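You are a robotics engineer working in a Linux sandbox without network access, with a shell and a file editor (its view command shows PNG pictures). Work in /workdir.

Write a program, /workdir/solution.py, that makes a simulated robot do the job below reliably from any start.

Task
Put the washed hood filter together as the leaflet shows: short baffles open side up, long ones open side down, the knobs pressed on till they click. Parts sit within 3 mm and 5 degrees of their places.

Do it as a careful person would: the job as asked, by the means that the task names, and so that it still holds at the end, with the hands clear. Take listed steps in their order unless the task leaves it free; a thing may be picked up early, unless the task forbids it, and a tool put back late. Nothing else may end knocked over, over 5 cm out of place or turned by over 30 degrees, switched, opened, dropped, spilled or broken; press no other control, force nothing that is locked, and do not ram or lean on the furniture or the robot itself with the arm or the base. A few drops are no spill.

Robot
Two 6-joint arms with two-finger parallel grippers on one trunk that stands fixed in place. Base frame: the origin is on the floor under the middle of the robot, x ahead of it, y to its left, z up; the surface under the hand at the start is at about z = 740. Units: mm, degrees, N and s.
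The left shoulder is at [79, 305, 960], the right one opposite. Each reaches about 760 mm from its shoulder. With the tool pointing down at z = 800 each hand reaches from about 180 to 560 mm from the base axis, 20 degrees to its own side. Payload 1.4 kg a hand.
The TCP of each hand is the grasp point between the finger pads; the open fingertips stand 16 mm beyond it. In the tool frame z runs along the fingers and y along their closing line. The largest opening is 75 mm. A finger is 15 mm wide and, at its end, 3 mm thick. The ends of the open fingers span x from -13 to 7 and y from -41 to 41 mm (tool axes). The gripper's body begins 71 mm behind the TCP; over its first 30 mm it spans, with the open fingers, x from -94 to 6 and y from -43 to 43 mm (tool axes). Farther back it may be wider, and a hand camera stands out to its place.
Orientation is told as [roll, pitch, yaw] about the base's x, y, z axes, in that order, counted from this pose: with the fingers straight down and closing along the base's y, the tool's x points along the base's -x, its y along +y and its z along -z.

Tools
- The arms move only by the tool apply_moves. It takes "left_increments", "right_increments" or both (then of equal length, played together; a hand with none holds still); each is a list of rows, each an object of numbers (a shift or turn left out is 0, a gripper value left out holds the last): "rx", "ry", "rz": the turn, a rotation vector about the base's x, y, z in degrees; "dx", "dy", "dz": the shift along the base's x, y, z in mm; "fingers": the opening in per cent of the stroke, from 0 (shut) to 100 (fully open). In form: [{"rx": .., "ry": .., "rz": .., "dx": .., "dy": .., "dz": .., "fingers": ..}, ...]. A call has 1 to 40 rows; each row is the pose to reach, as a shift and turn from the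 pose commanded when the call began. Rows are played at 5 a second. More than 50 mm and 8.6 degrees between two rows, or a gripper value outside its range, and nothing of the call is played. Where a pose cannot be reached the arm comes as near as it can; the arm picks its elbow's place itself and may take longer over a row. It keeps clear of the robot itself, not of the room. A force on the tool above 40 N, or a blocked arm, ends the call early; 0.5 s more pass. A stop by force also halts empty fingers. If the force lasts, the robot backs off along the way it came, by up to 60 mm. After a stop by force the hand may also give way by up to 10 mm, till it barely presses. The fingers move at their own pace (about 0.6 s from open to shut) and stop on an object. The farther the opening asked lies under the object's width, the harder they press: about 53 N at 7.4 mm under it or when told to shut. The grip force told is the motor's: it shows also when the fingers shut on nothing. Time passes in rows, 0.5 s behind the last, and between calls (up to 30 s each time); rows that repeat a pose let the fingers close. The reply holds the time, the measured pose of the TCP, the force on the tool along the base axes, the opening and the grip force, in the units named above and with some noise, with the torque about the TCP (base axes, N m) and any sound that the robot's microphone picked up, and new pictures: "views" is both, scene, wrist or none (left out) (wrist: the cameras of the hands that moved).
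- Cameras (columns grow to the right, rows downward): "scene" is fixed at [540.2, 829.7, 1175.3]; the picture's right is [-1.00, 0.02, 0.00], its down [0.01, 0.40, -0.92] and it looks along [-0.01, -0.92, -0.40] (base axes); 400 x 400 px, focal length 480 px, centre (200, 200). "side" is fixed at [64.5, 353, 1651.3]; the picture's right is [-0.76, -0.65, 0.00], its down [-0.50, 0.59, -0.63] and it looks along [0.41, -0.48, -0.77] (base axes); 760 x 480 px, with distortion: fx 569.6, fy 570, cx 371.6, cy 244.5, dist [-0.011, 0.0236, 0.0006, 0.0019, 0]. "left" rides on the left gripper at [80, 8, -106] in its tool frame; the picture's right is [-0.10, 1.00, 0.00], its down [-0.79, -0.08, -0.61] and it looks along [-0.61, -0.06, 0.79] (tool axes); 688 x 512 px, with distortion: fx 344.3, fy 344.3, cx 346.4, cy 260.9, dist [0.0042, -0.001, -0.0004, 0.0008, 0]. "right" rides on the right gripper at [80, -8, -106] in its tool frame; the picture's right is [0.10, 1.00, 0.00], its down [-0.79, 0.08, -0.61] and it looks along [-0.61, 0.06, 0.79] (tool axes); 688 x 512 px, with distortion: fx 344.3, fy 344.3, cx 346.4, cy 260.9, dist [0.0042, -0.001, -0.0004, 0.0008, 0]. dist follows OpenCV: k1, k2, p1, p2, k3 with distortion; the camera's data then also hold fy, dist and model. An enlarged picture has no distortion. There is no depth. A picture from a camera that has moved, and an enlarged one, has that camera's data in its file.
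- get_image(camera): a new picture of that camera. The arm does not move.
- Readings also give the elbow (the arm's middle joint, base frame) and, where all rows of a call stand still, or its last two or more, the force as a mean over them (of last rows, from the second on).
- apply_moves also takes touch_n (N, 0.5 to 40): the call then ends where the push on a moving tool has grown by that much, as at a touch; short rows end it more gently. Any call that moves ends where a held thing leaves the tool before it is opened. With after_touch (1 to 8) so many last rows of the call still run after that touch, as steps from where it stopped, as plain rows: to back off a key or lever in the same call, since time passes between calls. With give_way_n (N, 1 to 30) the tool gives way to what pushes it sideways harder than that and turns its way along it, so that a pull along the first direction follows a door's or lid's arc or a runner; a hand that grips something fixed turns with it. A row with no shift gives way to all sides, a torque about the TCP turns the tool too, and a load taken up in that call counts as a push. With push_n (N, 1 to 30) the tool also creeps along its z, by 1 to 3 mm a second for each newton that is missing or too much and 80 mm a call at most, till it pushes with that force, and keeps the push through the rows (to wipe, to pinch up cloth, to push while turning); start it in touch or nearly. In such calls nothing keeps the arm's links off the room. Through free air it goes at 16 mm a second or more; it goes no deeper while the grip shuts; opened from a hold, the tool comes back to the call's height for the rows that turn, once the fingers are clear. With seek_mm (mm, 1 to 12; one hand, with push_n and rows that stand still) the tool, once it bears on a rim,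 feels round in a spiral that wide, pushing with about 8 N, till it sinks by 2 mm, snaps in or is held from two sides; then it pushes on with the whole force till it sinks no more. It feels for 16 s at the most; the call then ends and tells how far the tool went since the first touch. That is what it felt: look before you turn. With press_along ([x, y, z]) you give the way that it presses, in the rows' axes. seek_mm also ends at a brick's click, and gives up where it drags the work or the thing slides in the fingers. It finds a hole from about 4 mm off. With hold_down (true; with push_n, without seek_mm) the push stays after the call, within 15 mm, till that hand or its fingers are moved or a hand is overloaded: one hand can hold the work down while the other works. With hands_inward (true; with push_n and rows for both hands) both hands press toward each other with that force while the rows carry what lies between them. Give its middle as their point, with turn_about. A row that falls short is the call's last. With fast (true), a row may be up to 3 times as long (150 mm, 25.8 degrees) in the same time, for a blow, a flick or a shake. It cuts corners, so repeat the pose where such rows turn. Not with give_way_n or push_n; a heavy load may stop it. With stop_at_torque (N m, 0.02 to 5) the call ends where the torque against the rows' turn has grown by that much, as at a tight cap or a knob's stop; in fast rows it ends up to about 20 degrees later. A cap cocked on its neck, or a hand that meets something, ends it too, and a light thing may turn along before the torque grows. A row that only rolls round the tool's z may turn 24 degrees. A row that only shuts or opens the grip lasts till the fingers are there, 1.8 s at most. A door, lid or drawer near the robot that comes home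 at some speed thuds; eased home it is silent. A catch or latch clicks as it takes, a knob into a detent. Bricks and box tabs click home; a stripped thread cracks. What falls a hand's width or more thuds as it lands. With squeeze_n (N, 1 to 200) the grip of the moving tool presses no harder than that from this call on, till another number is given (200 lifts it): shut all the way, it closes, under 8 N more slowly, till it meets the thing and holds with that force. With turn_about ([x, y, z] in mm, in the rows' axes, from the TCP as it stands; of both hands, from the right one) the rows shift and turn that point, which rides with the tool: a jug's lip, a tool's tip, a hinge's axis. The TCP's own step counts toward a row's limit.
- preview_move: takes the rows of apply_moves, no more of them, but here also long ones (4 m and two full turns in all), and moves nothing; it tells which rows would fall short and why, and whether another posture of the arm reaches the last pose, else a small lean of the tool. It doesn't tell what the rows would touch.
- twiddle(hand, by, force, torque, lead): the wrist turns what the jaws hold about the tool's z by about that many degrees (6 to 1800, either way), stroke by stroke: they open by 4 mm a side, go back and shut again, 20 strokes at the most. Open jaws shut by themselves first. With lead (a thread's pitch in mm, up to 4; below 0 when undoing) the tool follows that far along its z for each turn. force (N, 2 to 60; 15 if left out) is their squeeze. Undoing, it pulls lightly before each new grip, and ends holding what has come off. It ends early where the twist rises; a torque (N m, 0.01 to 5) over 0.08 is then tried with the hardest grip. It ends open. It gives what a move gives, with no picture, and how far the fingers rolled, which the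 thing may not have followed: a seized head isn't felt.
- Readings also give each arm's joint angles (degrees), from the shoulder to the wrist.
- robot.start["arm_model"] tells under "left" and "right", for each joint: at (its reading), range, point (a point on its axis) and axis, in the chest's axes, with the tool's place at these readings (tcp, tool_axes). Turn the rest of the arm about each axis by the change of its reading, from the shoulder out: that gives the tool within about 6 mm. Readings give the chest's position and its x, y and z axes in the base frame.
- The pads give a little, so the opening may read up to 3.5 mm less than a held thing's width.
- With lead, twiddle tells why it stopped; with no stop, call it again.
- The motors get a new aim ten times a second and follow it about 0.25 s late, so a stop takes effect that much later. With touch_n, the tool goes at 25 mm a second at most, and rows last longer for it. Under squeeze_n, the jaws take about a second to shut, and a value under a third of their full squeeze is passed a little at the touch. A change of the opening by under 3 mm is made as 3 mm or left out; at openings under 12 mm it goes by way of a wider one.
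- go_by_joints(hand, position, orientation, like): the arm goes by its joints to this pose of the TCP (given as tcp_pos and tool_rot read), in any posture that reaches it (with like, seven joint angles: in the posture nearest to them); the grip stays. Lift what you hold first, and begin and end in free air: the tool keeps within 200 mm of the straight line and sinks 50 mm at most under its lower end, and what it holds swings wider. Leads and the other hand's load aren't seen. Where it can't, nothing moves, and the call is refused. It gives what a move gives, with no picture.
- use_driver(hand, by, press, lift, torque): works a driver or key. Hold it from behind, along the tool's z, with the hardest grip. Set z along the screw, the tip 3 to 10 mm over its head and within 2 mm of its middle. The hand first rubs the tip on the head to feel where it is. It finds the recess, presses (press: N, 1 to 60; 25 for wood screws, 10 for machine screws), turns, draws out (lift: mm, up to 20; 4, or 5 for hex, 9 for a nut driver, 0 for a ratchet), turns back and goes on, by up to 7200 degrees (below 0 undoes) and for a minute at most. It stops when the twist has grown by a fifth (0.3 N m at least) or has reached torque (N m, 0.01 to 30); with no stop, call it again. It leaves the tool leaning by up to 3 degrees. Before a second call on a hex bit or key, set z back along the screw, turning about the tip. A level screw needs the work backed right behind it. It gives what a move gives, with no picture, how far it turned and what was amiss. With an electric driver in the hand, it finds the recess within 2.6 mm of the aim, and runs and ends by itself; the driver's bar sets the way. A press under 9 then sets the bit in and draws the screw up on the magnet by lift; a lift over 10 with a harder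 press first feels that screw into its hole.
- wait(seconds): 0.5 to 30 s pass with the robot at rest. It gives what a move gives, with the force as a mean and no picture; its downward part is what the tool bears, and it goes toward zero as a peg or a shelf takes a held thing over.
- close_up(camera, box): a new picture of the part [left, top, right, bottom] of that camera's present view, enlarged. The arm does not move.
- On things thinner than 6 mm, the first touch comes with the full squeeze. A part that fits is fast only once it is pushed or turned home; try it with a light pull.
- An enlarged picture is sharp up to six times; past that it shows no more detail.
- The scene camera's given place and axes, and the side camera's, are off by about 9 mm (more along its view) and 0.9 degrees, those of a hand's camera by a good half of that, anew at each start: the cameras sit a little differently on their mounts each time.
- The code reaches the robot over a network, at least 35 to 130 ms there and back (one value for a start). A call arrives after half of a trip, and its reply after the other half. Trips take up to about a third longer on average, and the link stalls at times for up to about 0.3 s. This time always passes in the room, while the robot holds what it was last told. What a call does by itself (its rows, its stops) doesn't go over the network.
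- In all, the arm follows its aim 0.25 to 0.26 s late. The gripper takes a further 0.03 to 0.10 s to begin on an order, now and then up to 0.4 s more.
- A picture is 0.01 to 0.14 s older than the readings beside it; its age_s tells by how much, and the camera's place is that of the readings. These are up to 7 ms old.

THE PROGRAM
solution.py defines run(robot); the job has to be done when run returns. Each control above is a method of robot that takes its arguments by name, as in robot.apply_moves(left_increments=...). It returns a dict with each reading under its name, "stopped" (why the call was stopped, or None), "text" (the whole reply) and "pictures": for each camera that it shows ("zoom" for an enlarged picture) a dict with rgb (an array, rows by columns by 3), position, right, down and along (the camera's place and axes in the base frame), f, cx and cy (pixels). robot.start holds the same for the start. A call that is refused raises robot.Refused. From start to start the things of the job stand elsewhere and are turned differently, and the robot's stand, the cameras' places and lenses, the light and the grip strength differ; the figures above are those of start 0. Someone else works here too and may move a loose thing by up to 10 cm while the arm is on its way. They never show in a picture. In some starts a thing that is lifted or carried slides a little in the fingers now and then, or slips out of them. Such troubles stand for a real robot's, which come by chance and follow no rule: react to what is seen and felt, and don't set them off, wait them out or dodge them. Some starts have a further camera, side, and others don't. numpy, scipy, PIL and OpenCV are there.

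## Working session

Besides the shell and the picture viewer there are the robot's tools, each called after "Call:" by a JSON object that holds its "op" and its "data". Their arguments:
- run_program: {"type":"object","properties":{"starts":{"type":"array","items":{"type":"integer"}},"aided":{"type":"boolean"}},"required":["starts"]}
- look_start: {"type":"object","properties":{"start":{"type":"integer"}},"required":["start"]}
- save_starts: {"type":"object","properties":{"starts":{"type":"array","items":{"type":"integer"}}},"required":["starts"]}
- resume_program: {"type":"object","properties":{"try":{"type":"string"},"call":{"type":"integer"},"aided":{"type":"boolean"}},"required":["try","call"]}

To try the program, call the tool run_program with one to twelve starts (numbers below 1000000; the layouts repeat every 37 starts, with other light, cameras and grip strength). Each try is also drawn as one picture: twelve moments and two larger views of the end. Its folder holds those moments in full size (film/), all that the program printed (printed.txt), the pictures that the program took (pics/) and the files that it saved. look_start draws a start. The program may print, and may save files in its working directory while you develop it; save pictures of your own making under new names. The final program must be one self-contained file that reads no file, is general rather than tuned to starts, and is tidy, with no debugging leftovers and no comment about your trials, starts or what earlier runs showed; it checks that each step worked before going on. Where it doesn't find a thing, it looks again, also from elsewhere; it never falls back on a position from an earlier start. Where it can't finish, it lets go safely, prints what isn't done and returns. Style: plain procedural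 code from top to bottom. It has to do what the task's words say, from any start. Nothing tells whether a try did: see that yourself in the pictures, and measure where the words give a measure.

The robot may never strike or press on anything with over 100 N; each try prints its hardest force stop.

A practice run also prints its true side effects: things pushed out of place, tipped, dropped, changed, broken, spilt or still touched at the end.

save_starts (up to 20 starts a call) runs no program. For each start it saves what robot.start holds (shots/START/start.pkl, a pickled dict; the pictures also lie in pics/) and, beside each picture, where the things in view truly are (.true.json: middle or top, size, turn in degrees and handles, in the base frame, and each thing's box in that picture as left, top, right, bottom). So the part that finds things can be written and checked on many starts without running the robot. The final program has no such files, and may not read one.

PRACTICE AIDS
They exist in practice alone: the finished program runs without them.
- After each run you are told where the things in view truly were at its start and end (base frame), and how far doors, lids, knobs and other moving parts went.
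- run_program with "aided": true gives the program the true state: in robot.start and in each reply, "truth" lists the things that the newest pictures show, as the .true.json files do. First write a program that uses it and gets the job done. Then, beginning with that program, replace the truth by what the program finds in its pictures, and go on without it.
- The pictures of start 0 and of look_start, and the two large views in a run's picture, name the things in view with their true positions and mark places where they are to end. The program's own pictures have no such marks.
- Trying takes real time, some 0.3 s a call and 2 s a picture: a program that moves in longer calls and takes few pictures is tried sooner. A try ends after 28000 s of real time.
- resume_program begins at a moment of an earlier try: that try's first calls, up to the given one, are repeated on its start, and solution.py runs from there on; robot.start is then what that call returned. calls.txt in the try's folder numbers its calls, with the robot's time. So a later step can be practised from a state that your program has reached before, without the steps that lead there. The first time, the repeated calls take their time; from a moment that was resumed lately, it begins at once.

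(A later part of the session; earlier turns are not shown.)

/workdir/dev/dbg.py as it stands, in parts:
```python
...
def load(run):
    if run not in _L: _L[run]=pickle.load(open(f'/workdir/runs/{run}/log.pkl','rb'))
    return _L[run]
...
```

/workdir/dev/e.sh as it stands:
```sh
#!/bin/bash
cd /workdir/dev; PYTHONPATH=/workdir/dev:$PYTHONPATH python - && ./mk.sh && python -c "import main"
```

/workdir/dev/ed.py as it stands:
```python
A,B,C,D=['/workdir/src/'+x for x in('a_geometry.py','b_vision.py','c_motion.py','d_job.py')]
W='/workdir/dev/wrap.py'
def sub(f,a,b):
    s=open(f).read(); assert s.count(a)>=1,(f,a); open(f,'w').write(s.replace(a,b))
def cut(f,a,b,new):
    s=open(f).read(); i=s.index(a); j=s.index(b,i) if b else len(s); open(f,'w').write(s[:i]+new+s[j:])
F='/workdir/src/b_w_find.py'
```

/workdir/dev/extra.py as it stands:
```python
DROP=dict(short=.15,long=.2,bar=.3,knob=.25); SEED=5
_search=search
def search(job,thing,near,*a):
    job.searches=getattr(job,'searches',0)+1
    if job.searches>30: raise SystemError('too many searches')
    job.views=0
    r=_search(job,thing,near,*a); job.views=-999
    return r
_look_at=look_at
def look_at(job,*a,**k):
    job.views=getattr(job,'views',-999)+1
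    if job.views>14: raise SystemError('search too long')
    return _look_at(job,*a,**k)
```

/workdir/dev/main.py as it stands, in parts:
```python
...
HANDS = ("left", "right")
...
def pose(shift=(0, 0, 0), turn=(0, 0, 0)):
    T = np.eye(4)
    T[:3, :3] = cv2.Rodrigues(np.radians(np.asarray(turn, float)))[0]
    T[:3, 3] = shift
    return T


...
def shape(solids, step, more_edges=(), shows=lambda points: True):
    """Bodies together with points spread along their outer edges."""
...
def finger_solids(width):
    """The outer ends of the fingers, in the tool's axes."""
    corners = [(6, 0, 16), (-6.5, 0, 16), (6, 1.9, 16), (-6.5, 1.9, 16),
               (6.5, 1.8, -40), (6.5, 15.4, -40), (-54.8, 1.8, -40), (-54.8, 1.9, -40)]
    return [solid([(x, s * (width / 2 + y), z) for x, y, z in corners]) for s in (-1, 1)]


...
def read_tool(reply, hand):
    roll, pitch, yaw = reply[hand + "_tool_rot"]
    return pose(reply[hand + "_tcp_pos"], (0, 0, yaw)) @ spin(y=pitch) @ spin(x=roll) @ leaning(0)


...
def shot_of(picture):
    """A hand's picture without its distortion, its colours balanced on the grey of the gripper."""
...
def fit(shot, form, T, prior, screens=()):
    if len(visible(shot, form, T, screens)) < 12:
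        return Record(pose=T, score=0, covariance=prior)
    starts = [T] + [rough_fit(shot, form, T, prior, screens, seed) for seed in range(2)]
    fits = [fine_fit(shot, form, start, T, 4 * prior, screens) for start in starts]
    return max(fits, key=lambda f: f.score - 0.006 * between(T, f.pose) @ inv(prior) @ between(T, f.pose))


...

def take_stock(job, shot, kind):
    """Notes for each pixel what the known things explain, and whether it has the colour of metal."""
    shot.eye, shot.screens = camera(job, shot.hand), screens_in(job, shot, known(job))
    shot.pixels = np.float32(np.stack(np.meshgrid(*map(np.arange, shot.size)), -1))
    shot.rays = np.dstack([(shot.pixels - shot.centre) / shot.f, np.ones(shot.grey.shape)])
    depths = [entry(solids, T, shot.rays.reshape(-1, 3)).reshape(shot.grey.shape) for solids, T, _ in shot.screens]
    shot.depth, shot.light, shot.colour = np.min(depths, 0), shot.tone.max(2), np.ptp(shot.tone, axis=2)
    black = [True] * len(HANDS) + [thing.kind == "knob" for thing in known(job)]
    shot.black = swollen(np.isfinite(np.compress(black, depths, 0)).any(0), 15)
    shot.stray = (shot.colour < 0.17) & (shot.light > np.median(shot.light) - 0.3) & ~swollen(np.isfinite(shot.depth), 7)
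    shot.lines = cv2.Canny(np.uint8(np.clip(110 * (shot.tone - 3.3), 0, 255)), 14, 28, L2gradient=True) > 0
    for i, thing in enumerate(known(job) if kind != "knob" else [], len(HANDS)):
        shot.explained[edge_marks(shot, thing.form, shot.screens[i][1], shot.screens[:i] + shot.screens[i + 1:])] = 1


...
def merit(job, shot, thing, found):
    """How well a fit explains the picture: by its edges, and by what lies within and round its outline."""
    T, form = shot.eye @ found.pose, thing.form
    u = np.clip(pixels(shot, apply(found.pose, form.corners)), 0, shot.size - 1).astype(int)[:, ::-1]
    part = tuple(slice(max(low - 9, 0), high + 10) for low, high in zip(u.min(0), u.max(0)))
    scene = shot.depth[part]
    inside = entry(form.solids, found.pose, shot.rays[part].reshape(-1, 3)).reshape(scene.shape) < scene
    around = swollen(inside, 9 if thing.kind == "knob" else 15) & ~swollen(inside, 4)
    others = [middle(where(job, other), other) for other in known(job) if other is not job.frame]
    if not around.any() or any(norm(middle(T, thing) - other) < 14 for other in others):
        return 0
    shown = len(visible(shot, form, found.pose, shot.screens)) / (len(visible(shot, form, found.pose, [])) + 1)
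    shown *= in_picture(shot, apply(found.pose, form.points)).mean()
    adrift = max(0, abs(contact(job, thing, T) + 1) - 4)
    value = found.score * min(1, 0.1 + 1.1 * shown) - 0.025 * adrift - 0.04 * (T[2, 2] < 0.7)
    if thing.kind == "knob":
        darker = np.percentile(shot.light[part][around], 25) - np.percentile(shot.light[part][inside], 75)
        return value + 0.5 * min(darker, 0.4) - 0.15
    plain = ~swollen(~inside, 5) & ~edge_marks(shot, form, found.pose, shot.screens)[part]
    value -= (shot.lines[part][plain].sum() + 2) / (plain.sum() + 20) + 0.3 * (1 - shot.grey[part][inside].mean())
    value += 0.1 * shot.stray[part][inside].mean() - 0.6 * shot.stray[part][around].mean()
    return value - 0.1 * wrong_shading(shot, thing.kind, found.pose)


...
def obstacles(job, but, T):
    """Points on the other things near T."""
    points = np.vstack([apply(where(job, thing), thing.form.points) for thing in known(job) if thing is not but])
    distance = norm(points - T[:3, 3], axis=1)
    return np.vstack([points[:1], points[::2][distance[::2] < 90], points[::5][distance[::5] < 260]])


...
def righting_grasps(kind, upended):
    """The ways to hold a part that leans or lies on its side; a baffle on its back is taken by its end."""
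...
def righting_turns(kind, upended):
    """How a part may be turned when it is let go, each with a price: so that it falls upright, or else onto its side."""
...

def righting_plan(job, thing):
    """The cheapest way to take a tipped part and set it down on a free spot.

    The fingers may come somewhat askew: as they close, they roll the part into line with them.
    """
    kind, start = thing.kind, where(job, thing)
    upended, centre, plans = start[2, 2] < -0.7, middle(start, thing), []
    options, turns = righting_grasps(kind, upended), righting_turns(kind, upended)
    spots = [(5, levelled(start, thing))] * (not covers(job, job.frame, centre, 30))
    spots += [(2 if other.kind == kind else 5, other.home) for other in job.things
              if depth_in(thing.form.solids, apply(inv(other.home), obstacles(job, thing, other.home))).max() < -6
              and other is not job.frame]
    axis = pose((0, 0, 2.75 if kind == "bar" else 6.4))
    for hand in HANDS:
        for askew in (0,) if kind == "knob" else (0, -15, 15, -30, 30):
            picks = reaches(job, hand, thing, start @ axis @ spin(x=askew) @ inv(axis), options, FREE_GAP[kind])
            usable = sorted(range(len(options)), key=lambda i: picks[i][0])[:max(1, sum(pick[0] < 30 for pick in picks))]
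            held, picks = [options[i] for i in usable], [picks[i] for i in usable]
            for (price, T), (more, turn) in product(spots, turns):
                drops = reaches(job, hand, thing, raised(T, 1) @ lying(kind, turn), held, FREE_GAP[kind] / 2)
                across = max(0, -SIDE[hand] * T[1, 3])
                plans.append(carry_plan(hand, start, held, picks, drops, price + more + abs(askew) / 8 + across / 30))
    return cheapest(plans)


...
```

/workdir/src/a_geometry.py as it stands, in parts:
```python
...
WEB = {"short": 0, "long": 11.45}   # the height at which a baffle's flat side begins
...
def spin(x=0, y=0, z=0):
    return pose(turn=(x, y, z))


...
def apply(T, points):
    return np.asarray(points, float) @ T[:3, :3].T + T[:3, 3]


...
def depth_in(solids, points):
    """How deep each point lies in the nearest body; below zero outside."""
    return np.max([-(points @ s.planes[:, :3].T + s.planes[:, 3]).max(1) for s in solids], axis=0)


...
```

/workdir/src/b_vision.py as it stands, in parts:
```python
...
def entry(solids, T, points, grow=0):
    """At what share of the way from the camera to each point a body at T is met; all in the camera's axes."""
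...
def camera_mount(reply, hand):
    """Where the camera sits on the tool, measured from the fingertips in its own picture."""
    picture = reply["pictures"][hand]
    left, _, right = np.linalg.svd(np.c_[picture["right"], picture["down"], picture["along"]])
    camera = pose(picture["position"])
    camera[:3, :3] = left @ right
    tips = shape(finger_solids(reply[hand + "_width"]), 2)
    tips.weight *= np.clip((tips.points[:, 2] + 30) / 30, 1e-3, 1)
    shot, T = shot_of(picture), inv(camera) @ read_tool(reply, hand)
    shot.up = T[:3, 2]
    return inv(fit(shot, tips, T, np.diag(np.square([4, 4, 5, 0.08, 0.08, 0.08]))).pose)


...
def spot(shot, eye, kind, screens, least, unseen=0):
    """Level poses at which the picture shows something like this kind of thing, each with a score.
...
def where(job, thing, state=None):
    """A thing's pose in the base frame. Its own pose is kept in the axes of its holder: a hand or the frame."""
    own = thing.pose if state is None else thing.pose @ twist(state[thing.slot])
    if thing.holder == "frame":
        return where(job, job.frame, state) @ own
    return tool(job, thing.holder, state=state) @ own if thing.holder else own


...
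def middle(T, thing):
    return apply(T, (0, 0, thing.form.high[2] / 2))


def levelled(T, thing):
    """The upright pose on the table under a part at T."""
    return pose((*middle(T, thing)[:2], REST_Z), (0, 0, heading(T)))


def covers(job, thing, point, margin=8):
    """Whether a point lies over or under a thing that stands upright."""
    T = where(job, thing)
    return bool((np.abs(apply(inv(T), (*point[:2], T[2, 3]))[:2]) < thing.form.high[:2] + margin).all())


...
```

View /workdir/dev/m.png

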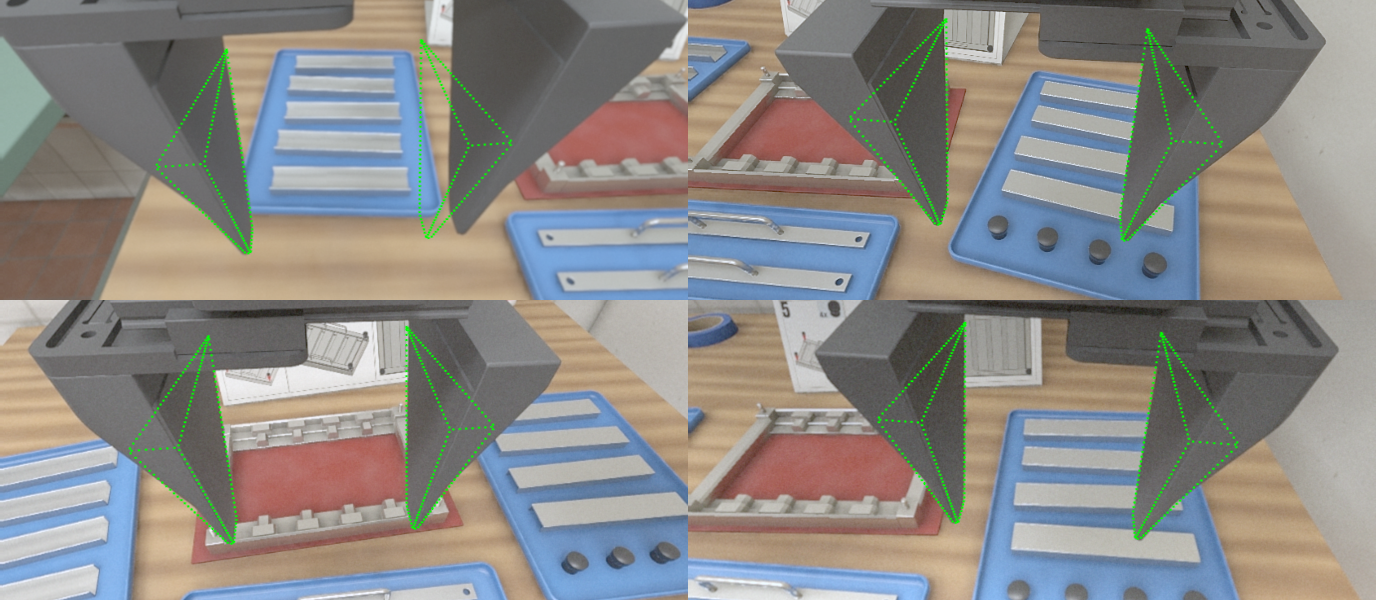

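Call:
{"op": "save_starts", "data": {"starts": [74,75,76,77,78,79,80,81,82,84,85,86,87,88,89,90,91,92,93,111]}}

```text
shots/74: start.pkl, pics/000_scene.true.json, pics/000_right.true.json, pics/000_left.true.json, pics/000_side.true.json
shots/75: start.pkl, pics/000_scene.true.json, pics/000_right.true.json, pics/000_left.true.json, pics/000_side.true.json
shots/76: start.pkl, pics/000_scene.true.json, pics/000_right.true.json, pics/000_left.true.json, pics/000_side.true.json
shots/77: start.pkl, pics/000_scene.true.json, pics/000_right.true.json, pics/000_left.true.json, pics/000_side.true.json
shots/78: start.pkl, pics/000_scene.true.json, pics/000_right.true.json, pics/000_left.true.json, pics/000_side.true.json
shots/79: start.pkl, pics/000_scene.true.json, pics/000_right.true.json, pics/000_left.true.json, pics/000_side.true.json
shots/80: start.pkl, pics/000_scene.true.json, pics/000_right.true.json, pics/000_left.true.json, pics/000_side.true.json
shots/81: start.pkl, pics/000_scene.true.json, pics/000_right.true.json, pics/000_left.true.json, pics/000_side.true.json
shots/82: start.pkl, pics/000_scene.true.json, pics/000_right.true.json, pics/000_left.true.json, pics/000_side.true.json
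shots/84: start.pkl, pics/000_scene.true.json, pics/000_right.true.json, pics/000_left.true.json, pics/000_side.true.json
shots/85: start.pkl, pics/000_scene.true.json, pics/000_right.true.json, pics/000_left.true.json, pics/000_side.true.json
shots/86: start.pkl, pics/000_scene.true.json, pics/000_right.true.json, pics/000_left.true.json, pics/000_side.true.json
shots/87: start.pkl, pics/000_scene.true.json, pics/000_right.true.json, pics/000_left.true.json, pics/000_side.true.json
shots/88: start.pkl, pics/000_scene.true.json, pics/000_right.true.json, pics/000_left.true.json, pics/000_side.true.json
shots/89: start.pkl, pics/000_scene.true.json, pics/000_right.true.json, pics/000_left.true.json, pics/000_side.true.json
shots/90: start.pkl, pics/000_scene.true.json, pics/000_right.true.json, pics/000_left.true.json, pics/000_side.true.json
shots/91: start.pkl, pics/000_scene.true.json, pics/000_right.true.json, pics/000_left.true.json, pics/000_side.true.json
shots/92: start.pkl, pics/000_scene.true.json, pics/000_right.true.json, pics/000_left.true.json, pics/000_side.true.json
shots/93: start.pkl, pics/000_scene.true.json, pics/000_right.true.json, pics/000_left.true.json, pics/000_side.true.json
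shots/111: start.pkl, pics/000_scene.true.json, pics/000_right.true.json, pics/000_left.true.json, pics/000_side.true.json
```

Call:
{"op": "save_starts", "data": {"starts": [112,113,114,115,116,117,118,119,120,121,122,123,124,125,126,127,128,129,130,148]}}

```text
shots/112: start.pkl, pics/000_scene.true.json, pics/000_right.true.json, pics/000_left.true.json, pics/000_side.true.json
shots/113: start.pkl, pics/000_scene.true.json, pics/000_right.true.json, pics/000_left.true.json, pics/000_side.true.json
shots/114: start.pkl, pics/000_scene.true.json, pics/000_right.true.json, pics/000_left.true.json, pics/000_side.true.json
shots/115: start.pkl, pics/000_scene.true.json, pics/000_right.true.json, pics/000_left.true.json, pics/000_side.true.json
shots/116: start.pkl, pics/000_scene.true.json, pics/000_right.true.json, pics/000_left.true.json, pics/000_side.true.json
shots/117: start.pkl, pics/000_scene.true.json, pics/000_right.true.json, pics/000_left.true.json, pics/000_side.true.json
shots/118: start.pkl, pics/000_scene.true.json, pics/000_right.true.json, pics/000_left.true.json, pics/000_side.true.json
shots/119: start.pkl, pics/000_scene.true.json, pics/000_right.true.json, pics/000_left.true.json, pics/000_side.true.json
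shots/120: start.pkl, pics/000_scene.true.json, pics/000_right.true.json, pics/000_left.true.json, pics/000_side.true.json
shots/121: start.pkl, pics/000_scene.true.json, pics/000_right.true.json, pics/000_left.true.json, pics/000_side.true.json
shots/122: start.pkl, pics/000_scene.true.json, pics/000_right.true.json, pics/000_left.true.json, pics/000_side.true.json
shots/123: start.pkl, pics/000_scene.true.json, pics/000_right.true.json, pics/000_left.true.json, pics/000_side.true.json
shots/124: start.pkl, pics/000_scene.true.json, pics/000_right.true.json, pics/000_left.true.json, pics/000_side.true.json
shots/125: start.pkl, pics/000_scene.true.json, pics/000_right.true.json, pics/000_left.true.json, pics/000_side.true.json
shots/126: start.pkl, pics/000_scene.true.json, pics/000_right.true.json, pics/000_left.true.json, pics/000_side.true.json
shots/127: start.pkl, pics/000_scene.true.json, pics/000_right.true.json, pics/000_left.true.json, pics/000_side.true.json
shots/128: start.pkl, pics/000_scene.true.json, pics/000_right.true.json, pics/000_left.true.json, pics/000_side.true.json
shots/129: start.pkl, pics/000_scene.true.json, pics/000_right.true.json, pics/000_left.true.json, pics/000_side.true.json
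shots/130: start.pkl, pics/000_scene.true.json, pics/000_right.true.json, pics/000_left.true.json, pics/000_side.true.json
shots/148: start.pkl, pics/000_scene.true.json, pics/000_right.true.json, pics/000_left.true.json, pics/000_side.true.json
```

Call:
{"op": "save_starts", "data": {"starts": [149,150,151,152,153,154,155,156,157,158,159,160,161,162,163,164,165,166,167,83]}}

```text
shots/149: start.pkl, pics/000_scene.true.json, pics/000_right.true.json, pics/000_left.true.json, pics/000_side.true.json
shots/150: start.pkl, pics/000_scene.true.json, pics/000_right.true.json, pics/000_left.true.json, pics/000_side.true.json
shots/151: start.pkl, pics/000_scene.true.json, pics/000_right.true.json, pics/000_left.true.json, pics/000_side.true.json
shots/152: start.pkl, pics/000_scene.true.json, pics/000_right.true.json, pics/000_left.true.json, pics/000_side.true.json
shots/153: start.pkl, pics/000_scene.true.json, pics/000_right.true.json, pics/000_left.true.json, pics/000_side.true.json
shots/154: start.pkl, pics/000_scene.true.json, pics/000_right.true.json, pics/000_left.true.json, pics/000_side.true.json
shots/155: start.pkl, pics/000_scene.true.json, pics/000_right.true.json, pics/000_left.true.json, pics/000_side.true.json
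shots/156: start.pkl, pics/000_scene.true.json, pics/000_right.true.json, pics/000_left.true.json, pics/000_side.true.json
shots/157: start.pkl, pics/000_scene.true.json, pics/000_right.true.json, pics/000_left.true.json, pics/000_side.true.json
shots/158: start.pkl, pics/000_scene.true.json, pics/000_right.true.json, pics/000_left.true.json, pics/000_side.true.json
shots/159: start.pkl, pics/000_scene.true.json, pics/000_right.true.json, pics/000_left.true.json, pics/000_side.true.json
shots/160: start.pkl, pics/000_scene.true.json, pics/000_right.true.json, pics/000_left.true.json, pics/000_side.true.json
shots/161: start.pkl, pics/000_scene.true.json, pics/000_right.true.json, pics/000_left.true.json, pics/000_side.true.json
shots/162: start.pkl, pics/000_scene.true.json, pics/000_right.true.json, pics/000_left.true.json, pics/000_side.true.json
shots/163: start.pkl, pics/000_scene.true.json, pics/000_right.true.json, pics/000_left.true.json, pics/000_side.true.json
shots/164: start.pkl, pics/000_scene.true.json, pics/000_right.true.json, pics/000_left.true.json, pics/000_side.true.json
shots/165: start.pkl, pics/000_scene.true.json, pics/000_right.true.json, pics/000_left.true.json, pics/000_side.true.json
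shots/166: start.pkl, pics/000_scene.true.json, pics/000_right.true.json, pics/000_left.true.json, pics/000_side.true.json
shots/167: start.pkl, pics/000_scene.true.json, pics/000_right.true.json, pics/000_left.true.json, pics/000_side.true.json
shots/83: start.pkl, pics/000_scene.true.json, pics/000_right.true.json, pics/000_left.true.json, pics/000_side.true.json
```

```bash
cd /workdir/dev; cat > cm2.py <<'X'
from dbg import *
from main import *
import glob,os
out=[]
for d in sorted(glob.glob('../shots/*/start.pkl'),key=lambda s:int(s.split('/')[2])):
    r=pickle.load(open(d,'rb'))
    for hand in HANDS:
        picture=r["pictures"][hand]
        left,_,right=np.linalg.svd(np.c_[picture["right"],picture["down"],picture["along"]]); cam=pose(picture["position"]); cam[:3,:3]=left@right
        tips=shape(finger_solids(r[hand+"_width"]),2); tips.weight*=np.clip((tips.points[:,2]+30)/30,1e-3,1)
        shot,T=shot_of(picture),inv(cam)@read_tool(r,hand); shot.up=T[:3,2]
        prior=np.diag(np.square([4,4,5,.08,.08,.08]))
        old=fit(shot,tips,T,prior)
        fits=[fit(shot,tips,pose((0,0,z))@T,np.diag(np.square([5,5,5,.08,.08,.08]))) for z in(-24,-16,-8,0,8,16,24)]
        best=max(fits,key=lambda f:f.score); sc=sorted([f.score for f in fits if norm((f.pose-best.pose)[:3,3])>2])
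        out.append(np.r_[int(d.split('/')[2]),hand=='left',(best.pose-T)[:3,3],best.score,old.score,norm((best.pose-old.pose)[:3,3]),sc[-1] if sc else 0,7-len(sc)])
out=np.array(out); print(len(out),out[:,2:5].mean(0),out[:,2:5].std(0),np.abs(out[:,2:5]).max(0)); print(np.percentile(out[:,5],[0,5,50,100]))
print(out[(out[:,7]>.7)|(out[:,5]-out[:,8]<.12)|(out[:,9]<3)])
X
OMP_NUM_THREADS=1 python cm2.py
```

```text
160 [-0.14  0.62  0.04] [3.11 3.41 6.04] [ 9.21  9.2  18.83]
[0.57 0.61 0.68 0.74]
[[ 83.     1.    -4.94  -3.57 -18.83   0.62   0.34  23.98   0.35   4.  ]
 [151.     1.    -1.29   4.18  -7.01   0.57   0.56   0.09   0.45   5.  ]]
```

```bash
cd /workdir; dev/e.sh <<'X'
from ed import *
sub(B,'''    return inv(fit(shot, tips, T, np.diag(np.square([4, 4, 5, 0.08, 0.08, 0.08]))).pose)''','''    prior = np.diag(np.square([5, 5, 5, 0.08, 0.08, 0.08]))
    fits = [fit(shot, tips, pose((0, 0, depth)) @ T, prior) for depth in range(-24, 25, 8)]
    return inv(max(fits, key=lambda found: found.score).pose)''')
sub(F,'''    depths = [entry(solids, T, shot.rays.reshape(-1, 3)).reshape(shot.grey.shape) for solids, T, _ in shot.screens]
''','''    depths = [depth_picture(solids, T, shot.rays) for solids, T, _ in shot.screens]
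''')
sub(F,'''entry(form.solids, found.pose, shot.rays[part].reshape(-1, 3)).reshape(scene.shape) < scene''','''depth_picture(form.solids, found.pose, shot.rays[part]) < scene''')
sub(F,'''def take_stock(''','''def depth_picture(solids, T, rays):
    """How far along the camera's axis each pixel's ray meets a body at T."""
    bands = np.array_split(rays.reshape(-1, 3), rays.size // 24000 + 1)
    return np.concatenate([entry(solids, T, band) for band in bands], dtype=np.float32).reshape(rays.shape[:2])


def take_stock(''')
X
cd runs; for r in 025_start52 025_start54; do n=$(grep -n "FILL bar" $r/trace.txt | tail -1 | cut -d: -f1); tail -n +$n $r/trace.txt | grep -vE "#[0-9]+|settle|File|\^\^|^    [a-z]" | head -24 | cut -c1-150; done
```

```text
 249 FILL bar [88.7  0.  22.7] t=498
 249  pick left bar11 at [287.9 112.1 744.1] up=1.00 g=[-1.2 -3.2 39.6] z=[ 1.7  4.6 -8.7] price 0.9
 257   picked True w=5.1
 257  put_in bar11 to [88.7 -0.  22.7]
 257    INJECT row 9 of 17
 258    STOP injected: the held thing left the tool
 258   put [-101.4  -37.4   78.4    0.4   -0.3  -90.6] lost=False holder=left
 258  SEARCH bar11 near [417.4  67.6 822.3]
 262   FOUND True [363.9  81.8 760.8 -87.1 -84.4  59.9]
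 262  pick left bar11 at [363.9  81.8 760.8] up=-0.37 g=[  0.  -13.5  -0.9] z=[0.  9.7 2.6] price 10.4
 271   picked False w=19.9
 271  SEARCH bar11 near [362.4  86.7 773.4]
 275   FOUND True [361.5  85.3 765.1  81.2 -89.3 -51.6]
 275  pick left bar11 at [361.5  85.3 765.1] up=-0.40 g=[ 0.  13.5 -0.9] z=[ 0.  -9.7  2.6] price 10.4
 283   picked True w=5.1
 283  put_by bar11 to [567.6 446.8 751.3]
 288     force [0 0 0] at [572.4 451.9 781.3] off [ 1.1 -0.9  1.5] F=[-4.5, -2.4, 2.2]
 288    lowered False [12.9  4.2 18.5] F=[-4.5, -2.4, 2.2]
 290   put [ 58.8 339.2   8.4  33.8  36.1  88.5] lost=True holder=None
 290  SEARCH bar11 near [567.6 446.8 751.3]
 294   FOUND True [584.4 460.9 774.  105.6 -99.6 -38.3]
 294  pick left bar11 at [584.4 460.9 774. ] up=-0.75 g=[ 7.  12.1  2.7] z=[-5.  -8.7 -0. ] price 6.8
 302   picked True w=5.5
 302  put_by bar11 to [290.3 112.7 860.5]
 328 FILL bar [-88.7   0.   22.7] t=700
 328  pick left bar10 at [342.8 149.5 744.2] up=1.00 g=[ 1.2 -0.  40.4] z=[-1.7  0.  -9.8] price 0.4
 335   picked True w=5.1
 335  put_in bar10 to [-88.7   0.   22.7]
 335    INJECT row 11 of 11
 336    STOP injected: the held thing left the tool
 336   put [-89.4  -1.5  52.    0.    0.  -90.1] lost=False holder=left
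 336  SEARCH bar10 near [439.  151.4 795.9]
 340   FOUND True [ 417.6  147.   773.3 -113.6 -117.1   22. ]
 340  pick left bar10 at [417.6 147.  773.3] up=-0.93 g=[  3.6 -13.1  -0.7] z=[-2.6  9.3  2.5] price 9.5
 348   picked True w=5.5
 348  put_by bar10 to [339.5 149.3 860.7]
 352    lowered True [1.  0.2 0.5] F=[0.6, 0.8, 2.4]
 354   put [-189.3   -0.8  116.2    1.3   54.6   -2.7] lost=True holder=None
 354  SEARCH bar10 near [339.5 149.3 860.7]
 355     TRIM left [ 0.  -0.9  0.6 -1.8  0.4 -1.8]
 390 Traceback (most recent call last):
SystemError: search too long
```

```bash
cd /workdir; dev/e.sh <<'X'
from ed import *
cut(C,"def righting_plan(job, thing):","    axis = pose(",'''def free_spots(job, thing):
    """Where a part has room to be set down: at the homes of parts about as long, a bar also along the emptied tray."""
    spots = [(2 if other.kind == thing.kind else 5, other.home) for other in job.things[1:]
             if other.form.high[0] + 20 > thing.form.high[0]]
    if thing.kind == "bar":
        homes = sorted((other.home for other in job.things if other.kind == "short"), key=lambda T: T[0, 3])
        spots.append((3, homes[2] @ spin(z=90)))
    if not covers(job, job.frame, middle(where(job, thing), thing), 30):
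        spots.append((5, levelled(where(job, thing), thing)))
    return [(price, T) for price, T in spots
            if depth_in(thing.form.solids, apply(inv(T), obstacles(job, thing, T))).max() < -6]


def righting_plan(job, thing):
    """The cheapest way to take a tipped part and set it down on a free spot.

    The fingers may come somewhat askew: as they close, they roll the part into line with them.
    """
    kind, start = thing.kind, where(job, thing)
    upended, spots, plans = kind in WEB and start[2, 2] < -0.7, free_spots(job, thing), [Record(price=np.inf)]
    options, turns = righting_grasps(kind, upended), righting_turns(kind, upended)
''')
X
cd runs; for r in 025_start47 025_start49 025_start41 025_start43; do echo == $r; grep -E "INJECT|picked False|pressed False|FOUND|put_by|REVIEW.*False|up=(-|0\.[0-8])|left the tool;" $r/trace.txt | cut -c1-118 | head -44; done; cd ../dev; python ds.py 025_start52 025_start54 2>&1 | grep bar
```

```text
== 025_start47
   3   FOUND True [554.9  49.1 744.   -0.    0.    2.2]
  93    INJECT row 6 of 22
  98   FOUND True [573.6 392.8 743.7   1.1  -1.6 -89.9]
 133   FOUND True [535.8 387.8 743.7   0.9  -1.9 -90.1]
 141    INJECT row 21 of 24
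 146   FOUND True [563.4 208.6 738.3  -5.1  -1.7   2.4]
 163   FOUND True [561.1 256.2 738.8   6.8  -0.5   1.8]
 176   FOUND True [539.5 150.4 760.3   0.5 -35.3 173.9]
 247    INJECT row 22 of 22
 253   FOUND True [552.3  56.5 760.   -0.6 -32.4 176.5]
 301    INJECT row 6 of 22
 306   FOUND True [ 570.7 -289.   743.7   -0.2   -0.9   92.3]
 389 REVIEW bar False [ 1.  -0.9 -0. ]
 394   FOUND True [476.5  31.6 762.7  -2.4  -5.6  81.1]
 402    INJECT row 4 of 4
 407   FOUND True [471.6  43.7 762.1  -3.2  -3.8  83.2]
 447 REVIEW bar False [ 0.8 -1.3  0.2]
 455   FOUND True [492.5  18.3 776.8 -89.6  98.8 -52. ]
 460   FOUND True [493.4  17.9 776.7 -78.6  86.6 -63.1]
 460  pick left bar11 at [493.4  17.9 776.7] up=-0.30 g=[ -0.  -12.1  -4.3] z=[0.  8.7 5. ] price 9.8
 468  put_by bar11 to [342.3  57.4 751.3]
 478   FOUND True [339.   69.7 755.2 -86.3  78.  -56.1]
 478  pick left bar11 at [339.   69.7 755.2] up=-0.32 g=[ -0.  -14.    2.7] z=[ 0. 10. -0.] price 6.0
 486  put_by bar11 to [342.3  57.4 751.3]
 501   FOUND True [341.2  63.1 755.  -80.3  71.5 -59.3]
 501  pick left bar11 at [341.2  63.1 755. ] up=-0.18 g=[ -0.  -14.    2.8] z=[ 0. 10. -0.] price 5.7
 509  put_by bar11 to [342.3  57.4 751.3]
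 519   FOUND True [355.3  56.9 753.8 -61.7  59.  -72. ]
 519  pick left bar11 at [355.3  56.9 753.8] up=0.20 g=[ -0.  -14.    2.7] z=[ 0. 10. -0.] price 5.5
 527  put_by bar11 to [342.3  57.4 751.3]
 536   FOUND True [337.4  61.9 744.2   3.9  -3.4 -92.8]
 583   picked False w=20.0
 587   FOUND True [482.3  37.3 767.   -2.5  -2.6  87.1]
 681    INJECT row 11 of 23
 686   FOUND True [ 374.9 -323.7  744.2   -2.4   -0.9   -0.2]
== 025_start49
   3   FOUND True [542.8 110.5 744.   -0.   -0.    1.8]
  44   picked False w=22.1
  48   FOUND True [360.2 469.4 745.6  -0.7  -0.9  90.2]
 118   FOUND True [532.7 445.5 744.3  -1.6  -0.8  90.9]
 151    STOP stopped in row 4 (left hand): the held thing left the tool; the commanded pose is now the measured one
 156   FOUND True [ 381.7 -237.9  745.1   -0.2   -0.8   85.7]
 206    INJECT row 6 of 10
 211   FOUND True [543.   37.4 754.2  -0.3  -0.7  -0.2]
 281    INJECT row 14 of 17
 286   FOUND True [533.6  72.4 777.1 -83.7  80.5 -58.6]
 286  pick left bar10 at [533.6  72.4 777.1] up=-0.31 g=[ -0.  -12.1  -4.2] z=[0.  8.7 5. ] price 13.2
 292  put_by bar10 to [596.8 446.4 751.3]
 303   FOUND True [610.7 448.  749.6   2.8  -5.4 -88.8]
 417    INJECT row 22 of 22
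 422   FOUND True [614.1 -24.8 760.4  64.7  74.1 -63.9]
 422  pick right knob13 at [614.1 -24.8 760.4] up=-0.03 g=[-9.8 -5.6 18.5] z=[ 7.5  4.3 -5. ] price 5.3
 424   picked False w=40.9
 428   FOUND True [620.7 -28.  757.3  62.7  71.2 -71.5]
 428  pick right knob13 at [620.7 -28.  757.3] up=0.05 g=[-10.9  -6.3  15.4] z=[ 8.4  4.8 -2.6] price 6.6
 434   picked False w=40.9
 443   FOUND True [630.2 -28.  751.3  63.3  66.5 -69.9]
 448   FOUND True [617.9 -26.8 757.9  65.1  71.1 -66.2]
 448  pick right knob13 at [617.9 -26.8 757.9] up=0.01 g=[-11.3  -6.5  12. ] z=[8.7 5.  0. ] price 11.7
 458  put_by knob13 to [ 317.2 -209.6  753.6]
 467   FOUND True [ 315.1 -209.   753.2   -4.4   79.9   -4.3]
 467  pick right knob13 at [ 315.1 -209.   753.2] up=0.17 g=[-8.7  0.  17. ] z=[ 8.7 -0.  -5. ] price 4.7
 473  put_by knob13 to [ 323.1 -213.5  748.7]
 482   FOUND True [ 317.9 -215.5  742.5    0.8    0.7    0. ]
== 025_start41
   3   FOUND True [512.5 -41.3 744.   -0.   -0.    0.2]
  65    INJECT row 25 of 25
  71   FOUND True [517.1 -75.9 752.2 -10.4   0.2   1.5]
 146   FOUND True [570.6 347.6 743.7  -0.9  -1.   76.6]
 262   FOUND True [ 543.4 -367.2  744.5    0.3   -0.4  -91.3]
 269    INJECT row 12 of 25
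 274   FOUND True [ 534.9 -288.7  749.9    4.8    0.7  -49.9]
 331    INJECT row 8 of 11
 337   FOUND True [351.8 -42.8 744.    0.8  -1.2 -86. ]
 373  put_by knob14 to [337.8 -49.2 744.1]
 442    INJECT row 10 of 19
 447   FOUND True [ 446.6 -317.4  742.9    0.2    1.2    0. ]
== 025_start43
   3   FOUND True [531.9  38.4 744.   -0.   -0.    1.4]
 115  put_by short1 to [330.7 425.6 744.1]
 189    INJECT row 22 of 22
 194   FOUND True [521.1  99.2 749.6   6.5  -1.6   2.9]
 250    INJECT row 4 of 24
 255   FOUND True [ 427.6 -301.   745.2   -0.4    0.5   88.5]
 284    INJECT row 13 of 24
 289   FOUND True [ 520.5 -207.3  745.8    2.6   -7.2   45.7]
 367    INJECT row 7 of 11
 372   FOUND True [358.   62.8 744.4   3.7  -3.7 -88.6]
 407  put_by knob15 to [360.8  -1.9 744.1]
 407    INJECT row 25 of 25
025_start52 260 drop bar11 (array([374.,  81., 758.]), -90, 87)
025_start52 262 drop bar11 (array([373.,  81., 758.]), -90, 87)
025_start52 273 moved bar11 (array([373.,  81., 758.]), -90, 87)
025_start52 275 moved bar11 (array([373.,  81., 758.]), -90, 87)
025_start52 292 moved bar11 (array([581., 456., 754.]), 92, 124)
025_start52 294 moved bar11 (array([580., 456., 754.]), 92, 124)
025_start52 309 moved bar11 (array([336., 111., 761.]), -91, 0)
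025_start52 312 moved bar11 (array([336., 111., 761.]), -91, 0)
025_start52 315 moved bar11 (array([336., 111., 761.]), -91, 0)
025_start52 317 moved bar11 (array([336., 111., 761.]), -91, 0)
025_start54 338 drop bar10 (array([414., 148., 756.]), -88, 158)
025_start54 340 drop bar10 (array([414., 148., 756.]), -88, 158)
025_start54 356 moved bar10 (array([266., 165., 819.]), -36, 29)
025_start54 359 moved bar10 (array([267., 165., 819.]), -36, 29)
025_start54 362 moved bar10 (array([267., 165., 819.]), -36, 29)
025_start54 364 moved bar10 (array([268., 165., 819.]), -36, 29)
```

```bash
cd /workdir; ls; ls dev; wc -l src/*; cat dev/extra_resume.py; cat dev/mk.sh dev/build.sh; cat dev/cn.py
```

```text
dev
pics
runs
shots
solution.py
src
start0
__pycache__
ba.py
ba0.py
base.py
bl.py
bl2.py
build.sh
cases
cm.py
cm2.py
cn.py
dbg.py
dim.py
ds.py
e.sh
e1.py
e2.py
ed.py
ev.pkl
ev.py
ev0.py
ev1.pkl
ev1.py
ev2.py
ev3.py
ev4.py
ev5.py
ev6.py
exp_press.py
exp_seek.py
extra.py
extra_resume.py
extra_search.py
extra_std.py
fa.py
fallback_023.py
fing.py
fits.pkl
fits2.pkl
fm.py
fr.py
fr2.py
fric.py
fric2.py
fric3.py
held.py
k1.py
k2.py
k3.py
k4.py
k5.py
k6.py
ke.py
kin.py
kn.py
lag.py
lag2.py
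lag3.py
lag4.py
lag5.py
lay.py
ls1.py
lw.py
m.png
m2.png
m3.png
m_bar.png
m_knob.png
m_long.png
m_short.png
main.py
main_015.py
mk.sh
near.pkl
old_main.py
pm.py
pm2.py
prof.py
pv.py
q1.py
q2.py
q3.py
q4.py
q5.py
q6.py
q7.py
q8.py
q9.py
rows.py
src_010
src_017
stand.pkl
summ.py
t1.py
t2.py
t3.py
t3b.py
t4.py
t5.py
t6.py
t7.py
t8.py
t9.py
tr.py
vis.py
wrap.py
  273 src/a_geometry.py
  426 src/b_vision.py
  183 src/b_w_find.py
  376 src/c_motion.py
  372 src/d_job.py
 1630 total
CASES='013_start0_670 013_start14_169 013_start5_167 017_start12_366 017_start14_195 017_start19_446 017_start6_216 017_start6_233 017_start4_171'.split()
def _run(robot):
    import pickle
    def off(c):
        r=pickle.load(open(f'/workdir/dev/cases/{c}.pkl','rb'))['job'].reply
        return norm(np.subtract(r['left_tcp_pos']+r['right_tcp_pos'],robot.start['left_tcp_pos']+robot.start['right_tcp_pos']))
    c=min(CASES,key=off); print(c,round(off(c),1)); c=pickle.load(open(f'/workdir/dev/cases/{c}.pkl','rb')); job=c['job']
    job.robot=robot; job.reply=robot.start; robot.log['job']=job
    for t in job.things:
        t.form=SHAPES[t.kind]; t.refuted=[]
        if t.place is not None: t.place=[P for P in PLACES[t.kind] if np.allclose(P,t.place,atol=1)][0]
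    for h,a in job.arms.items(): a.command=joints(job,h); a.slack=a.trim=0; a.misses=[]
    th=job.things[c['i']]; parts=[t for t in job.things if t.kind==th.kind]
    supply=np.mean([t.home[:3,3] for t in parts],axis=0)
    place=[P for P in sorted(PLACES[th.kind],key=lambda P:-norm((job.frame.pose@P)[:3,3]-supply)) if not any(t.place is P for t in parts)][0]
    if search(job,th,th.pose[:3,3]):
        others=[t for t in parts if t is not th and t.place is None]
        for t in others: t.place=0
        print('filled',fill(job,th.kind,place))
#!/bin/bash
# dev solution.py = main + wrapper
/workdir/dev/build.sh
{ cat /workdir/dev/main.py; cat <<'X'

_run = run
class _Mod:
    def __getattr__(s, k):
        try: return globals()[k]
        except KeyError: raise AttributeError(k)
    def __setattr__(s, k, v): globals()[k] = v
def run(robot):
    import sys; sys.path.insert(0, '/workdir/dev'); import wrap
    wrap.go(_Mod(), robot, _run)
X
cat /workdir/dev/extra.py 2>/dev/null; } > /workdir/solution.py
#!/bin/bash
cd /workdir/src; cat a_*.py b_*.py c_*.py d_*.py > /workdir/dev/main.py 2>/dev/null
import pickle,sys,re
for c in sys.argv[1:]:
    run,n=c.rsplit('_',1); t=pickle.load(open(f'cases/{c}.pkl','rb'))['job'].reply['t']
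    print(c,t,[l.strip()[:60] for l in open(f'../runs/{run}/calls.txt') if re.search(rf'\b{t:.1f}\b',l[:40])][:2])
```

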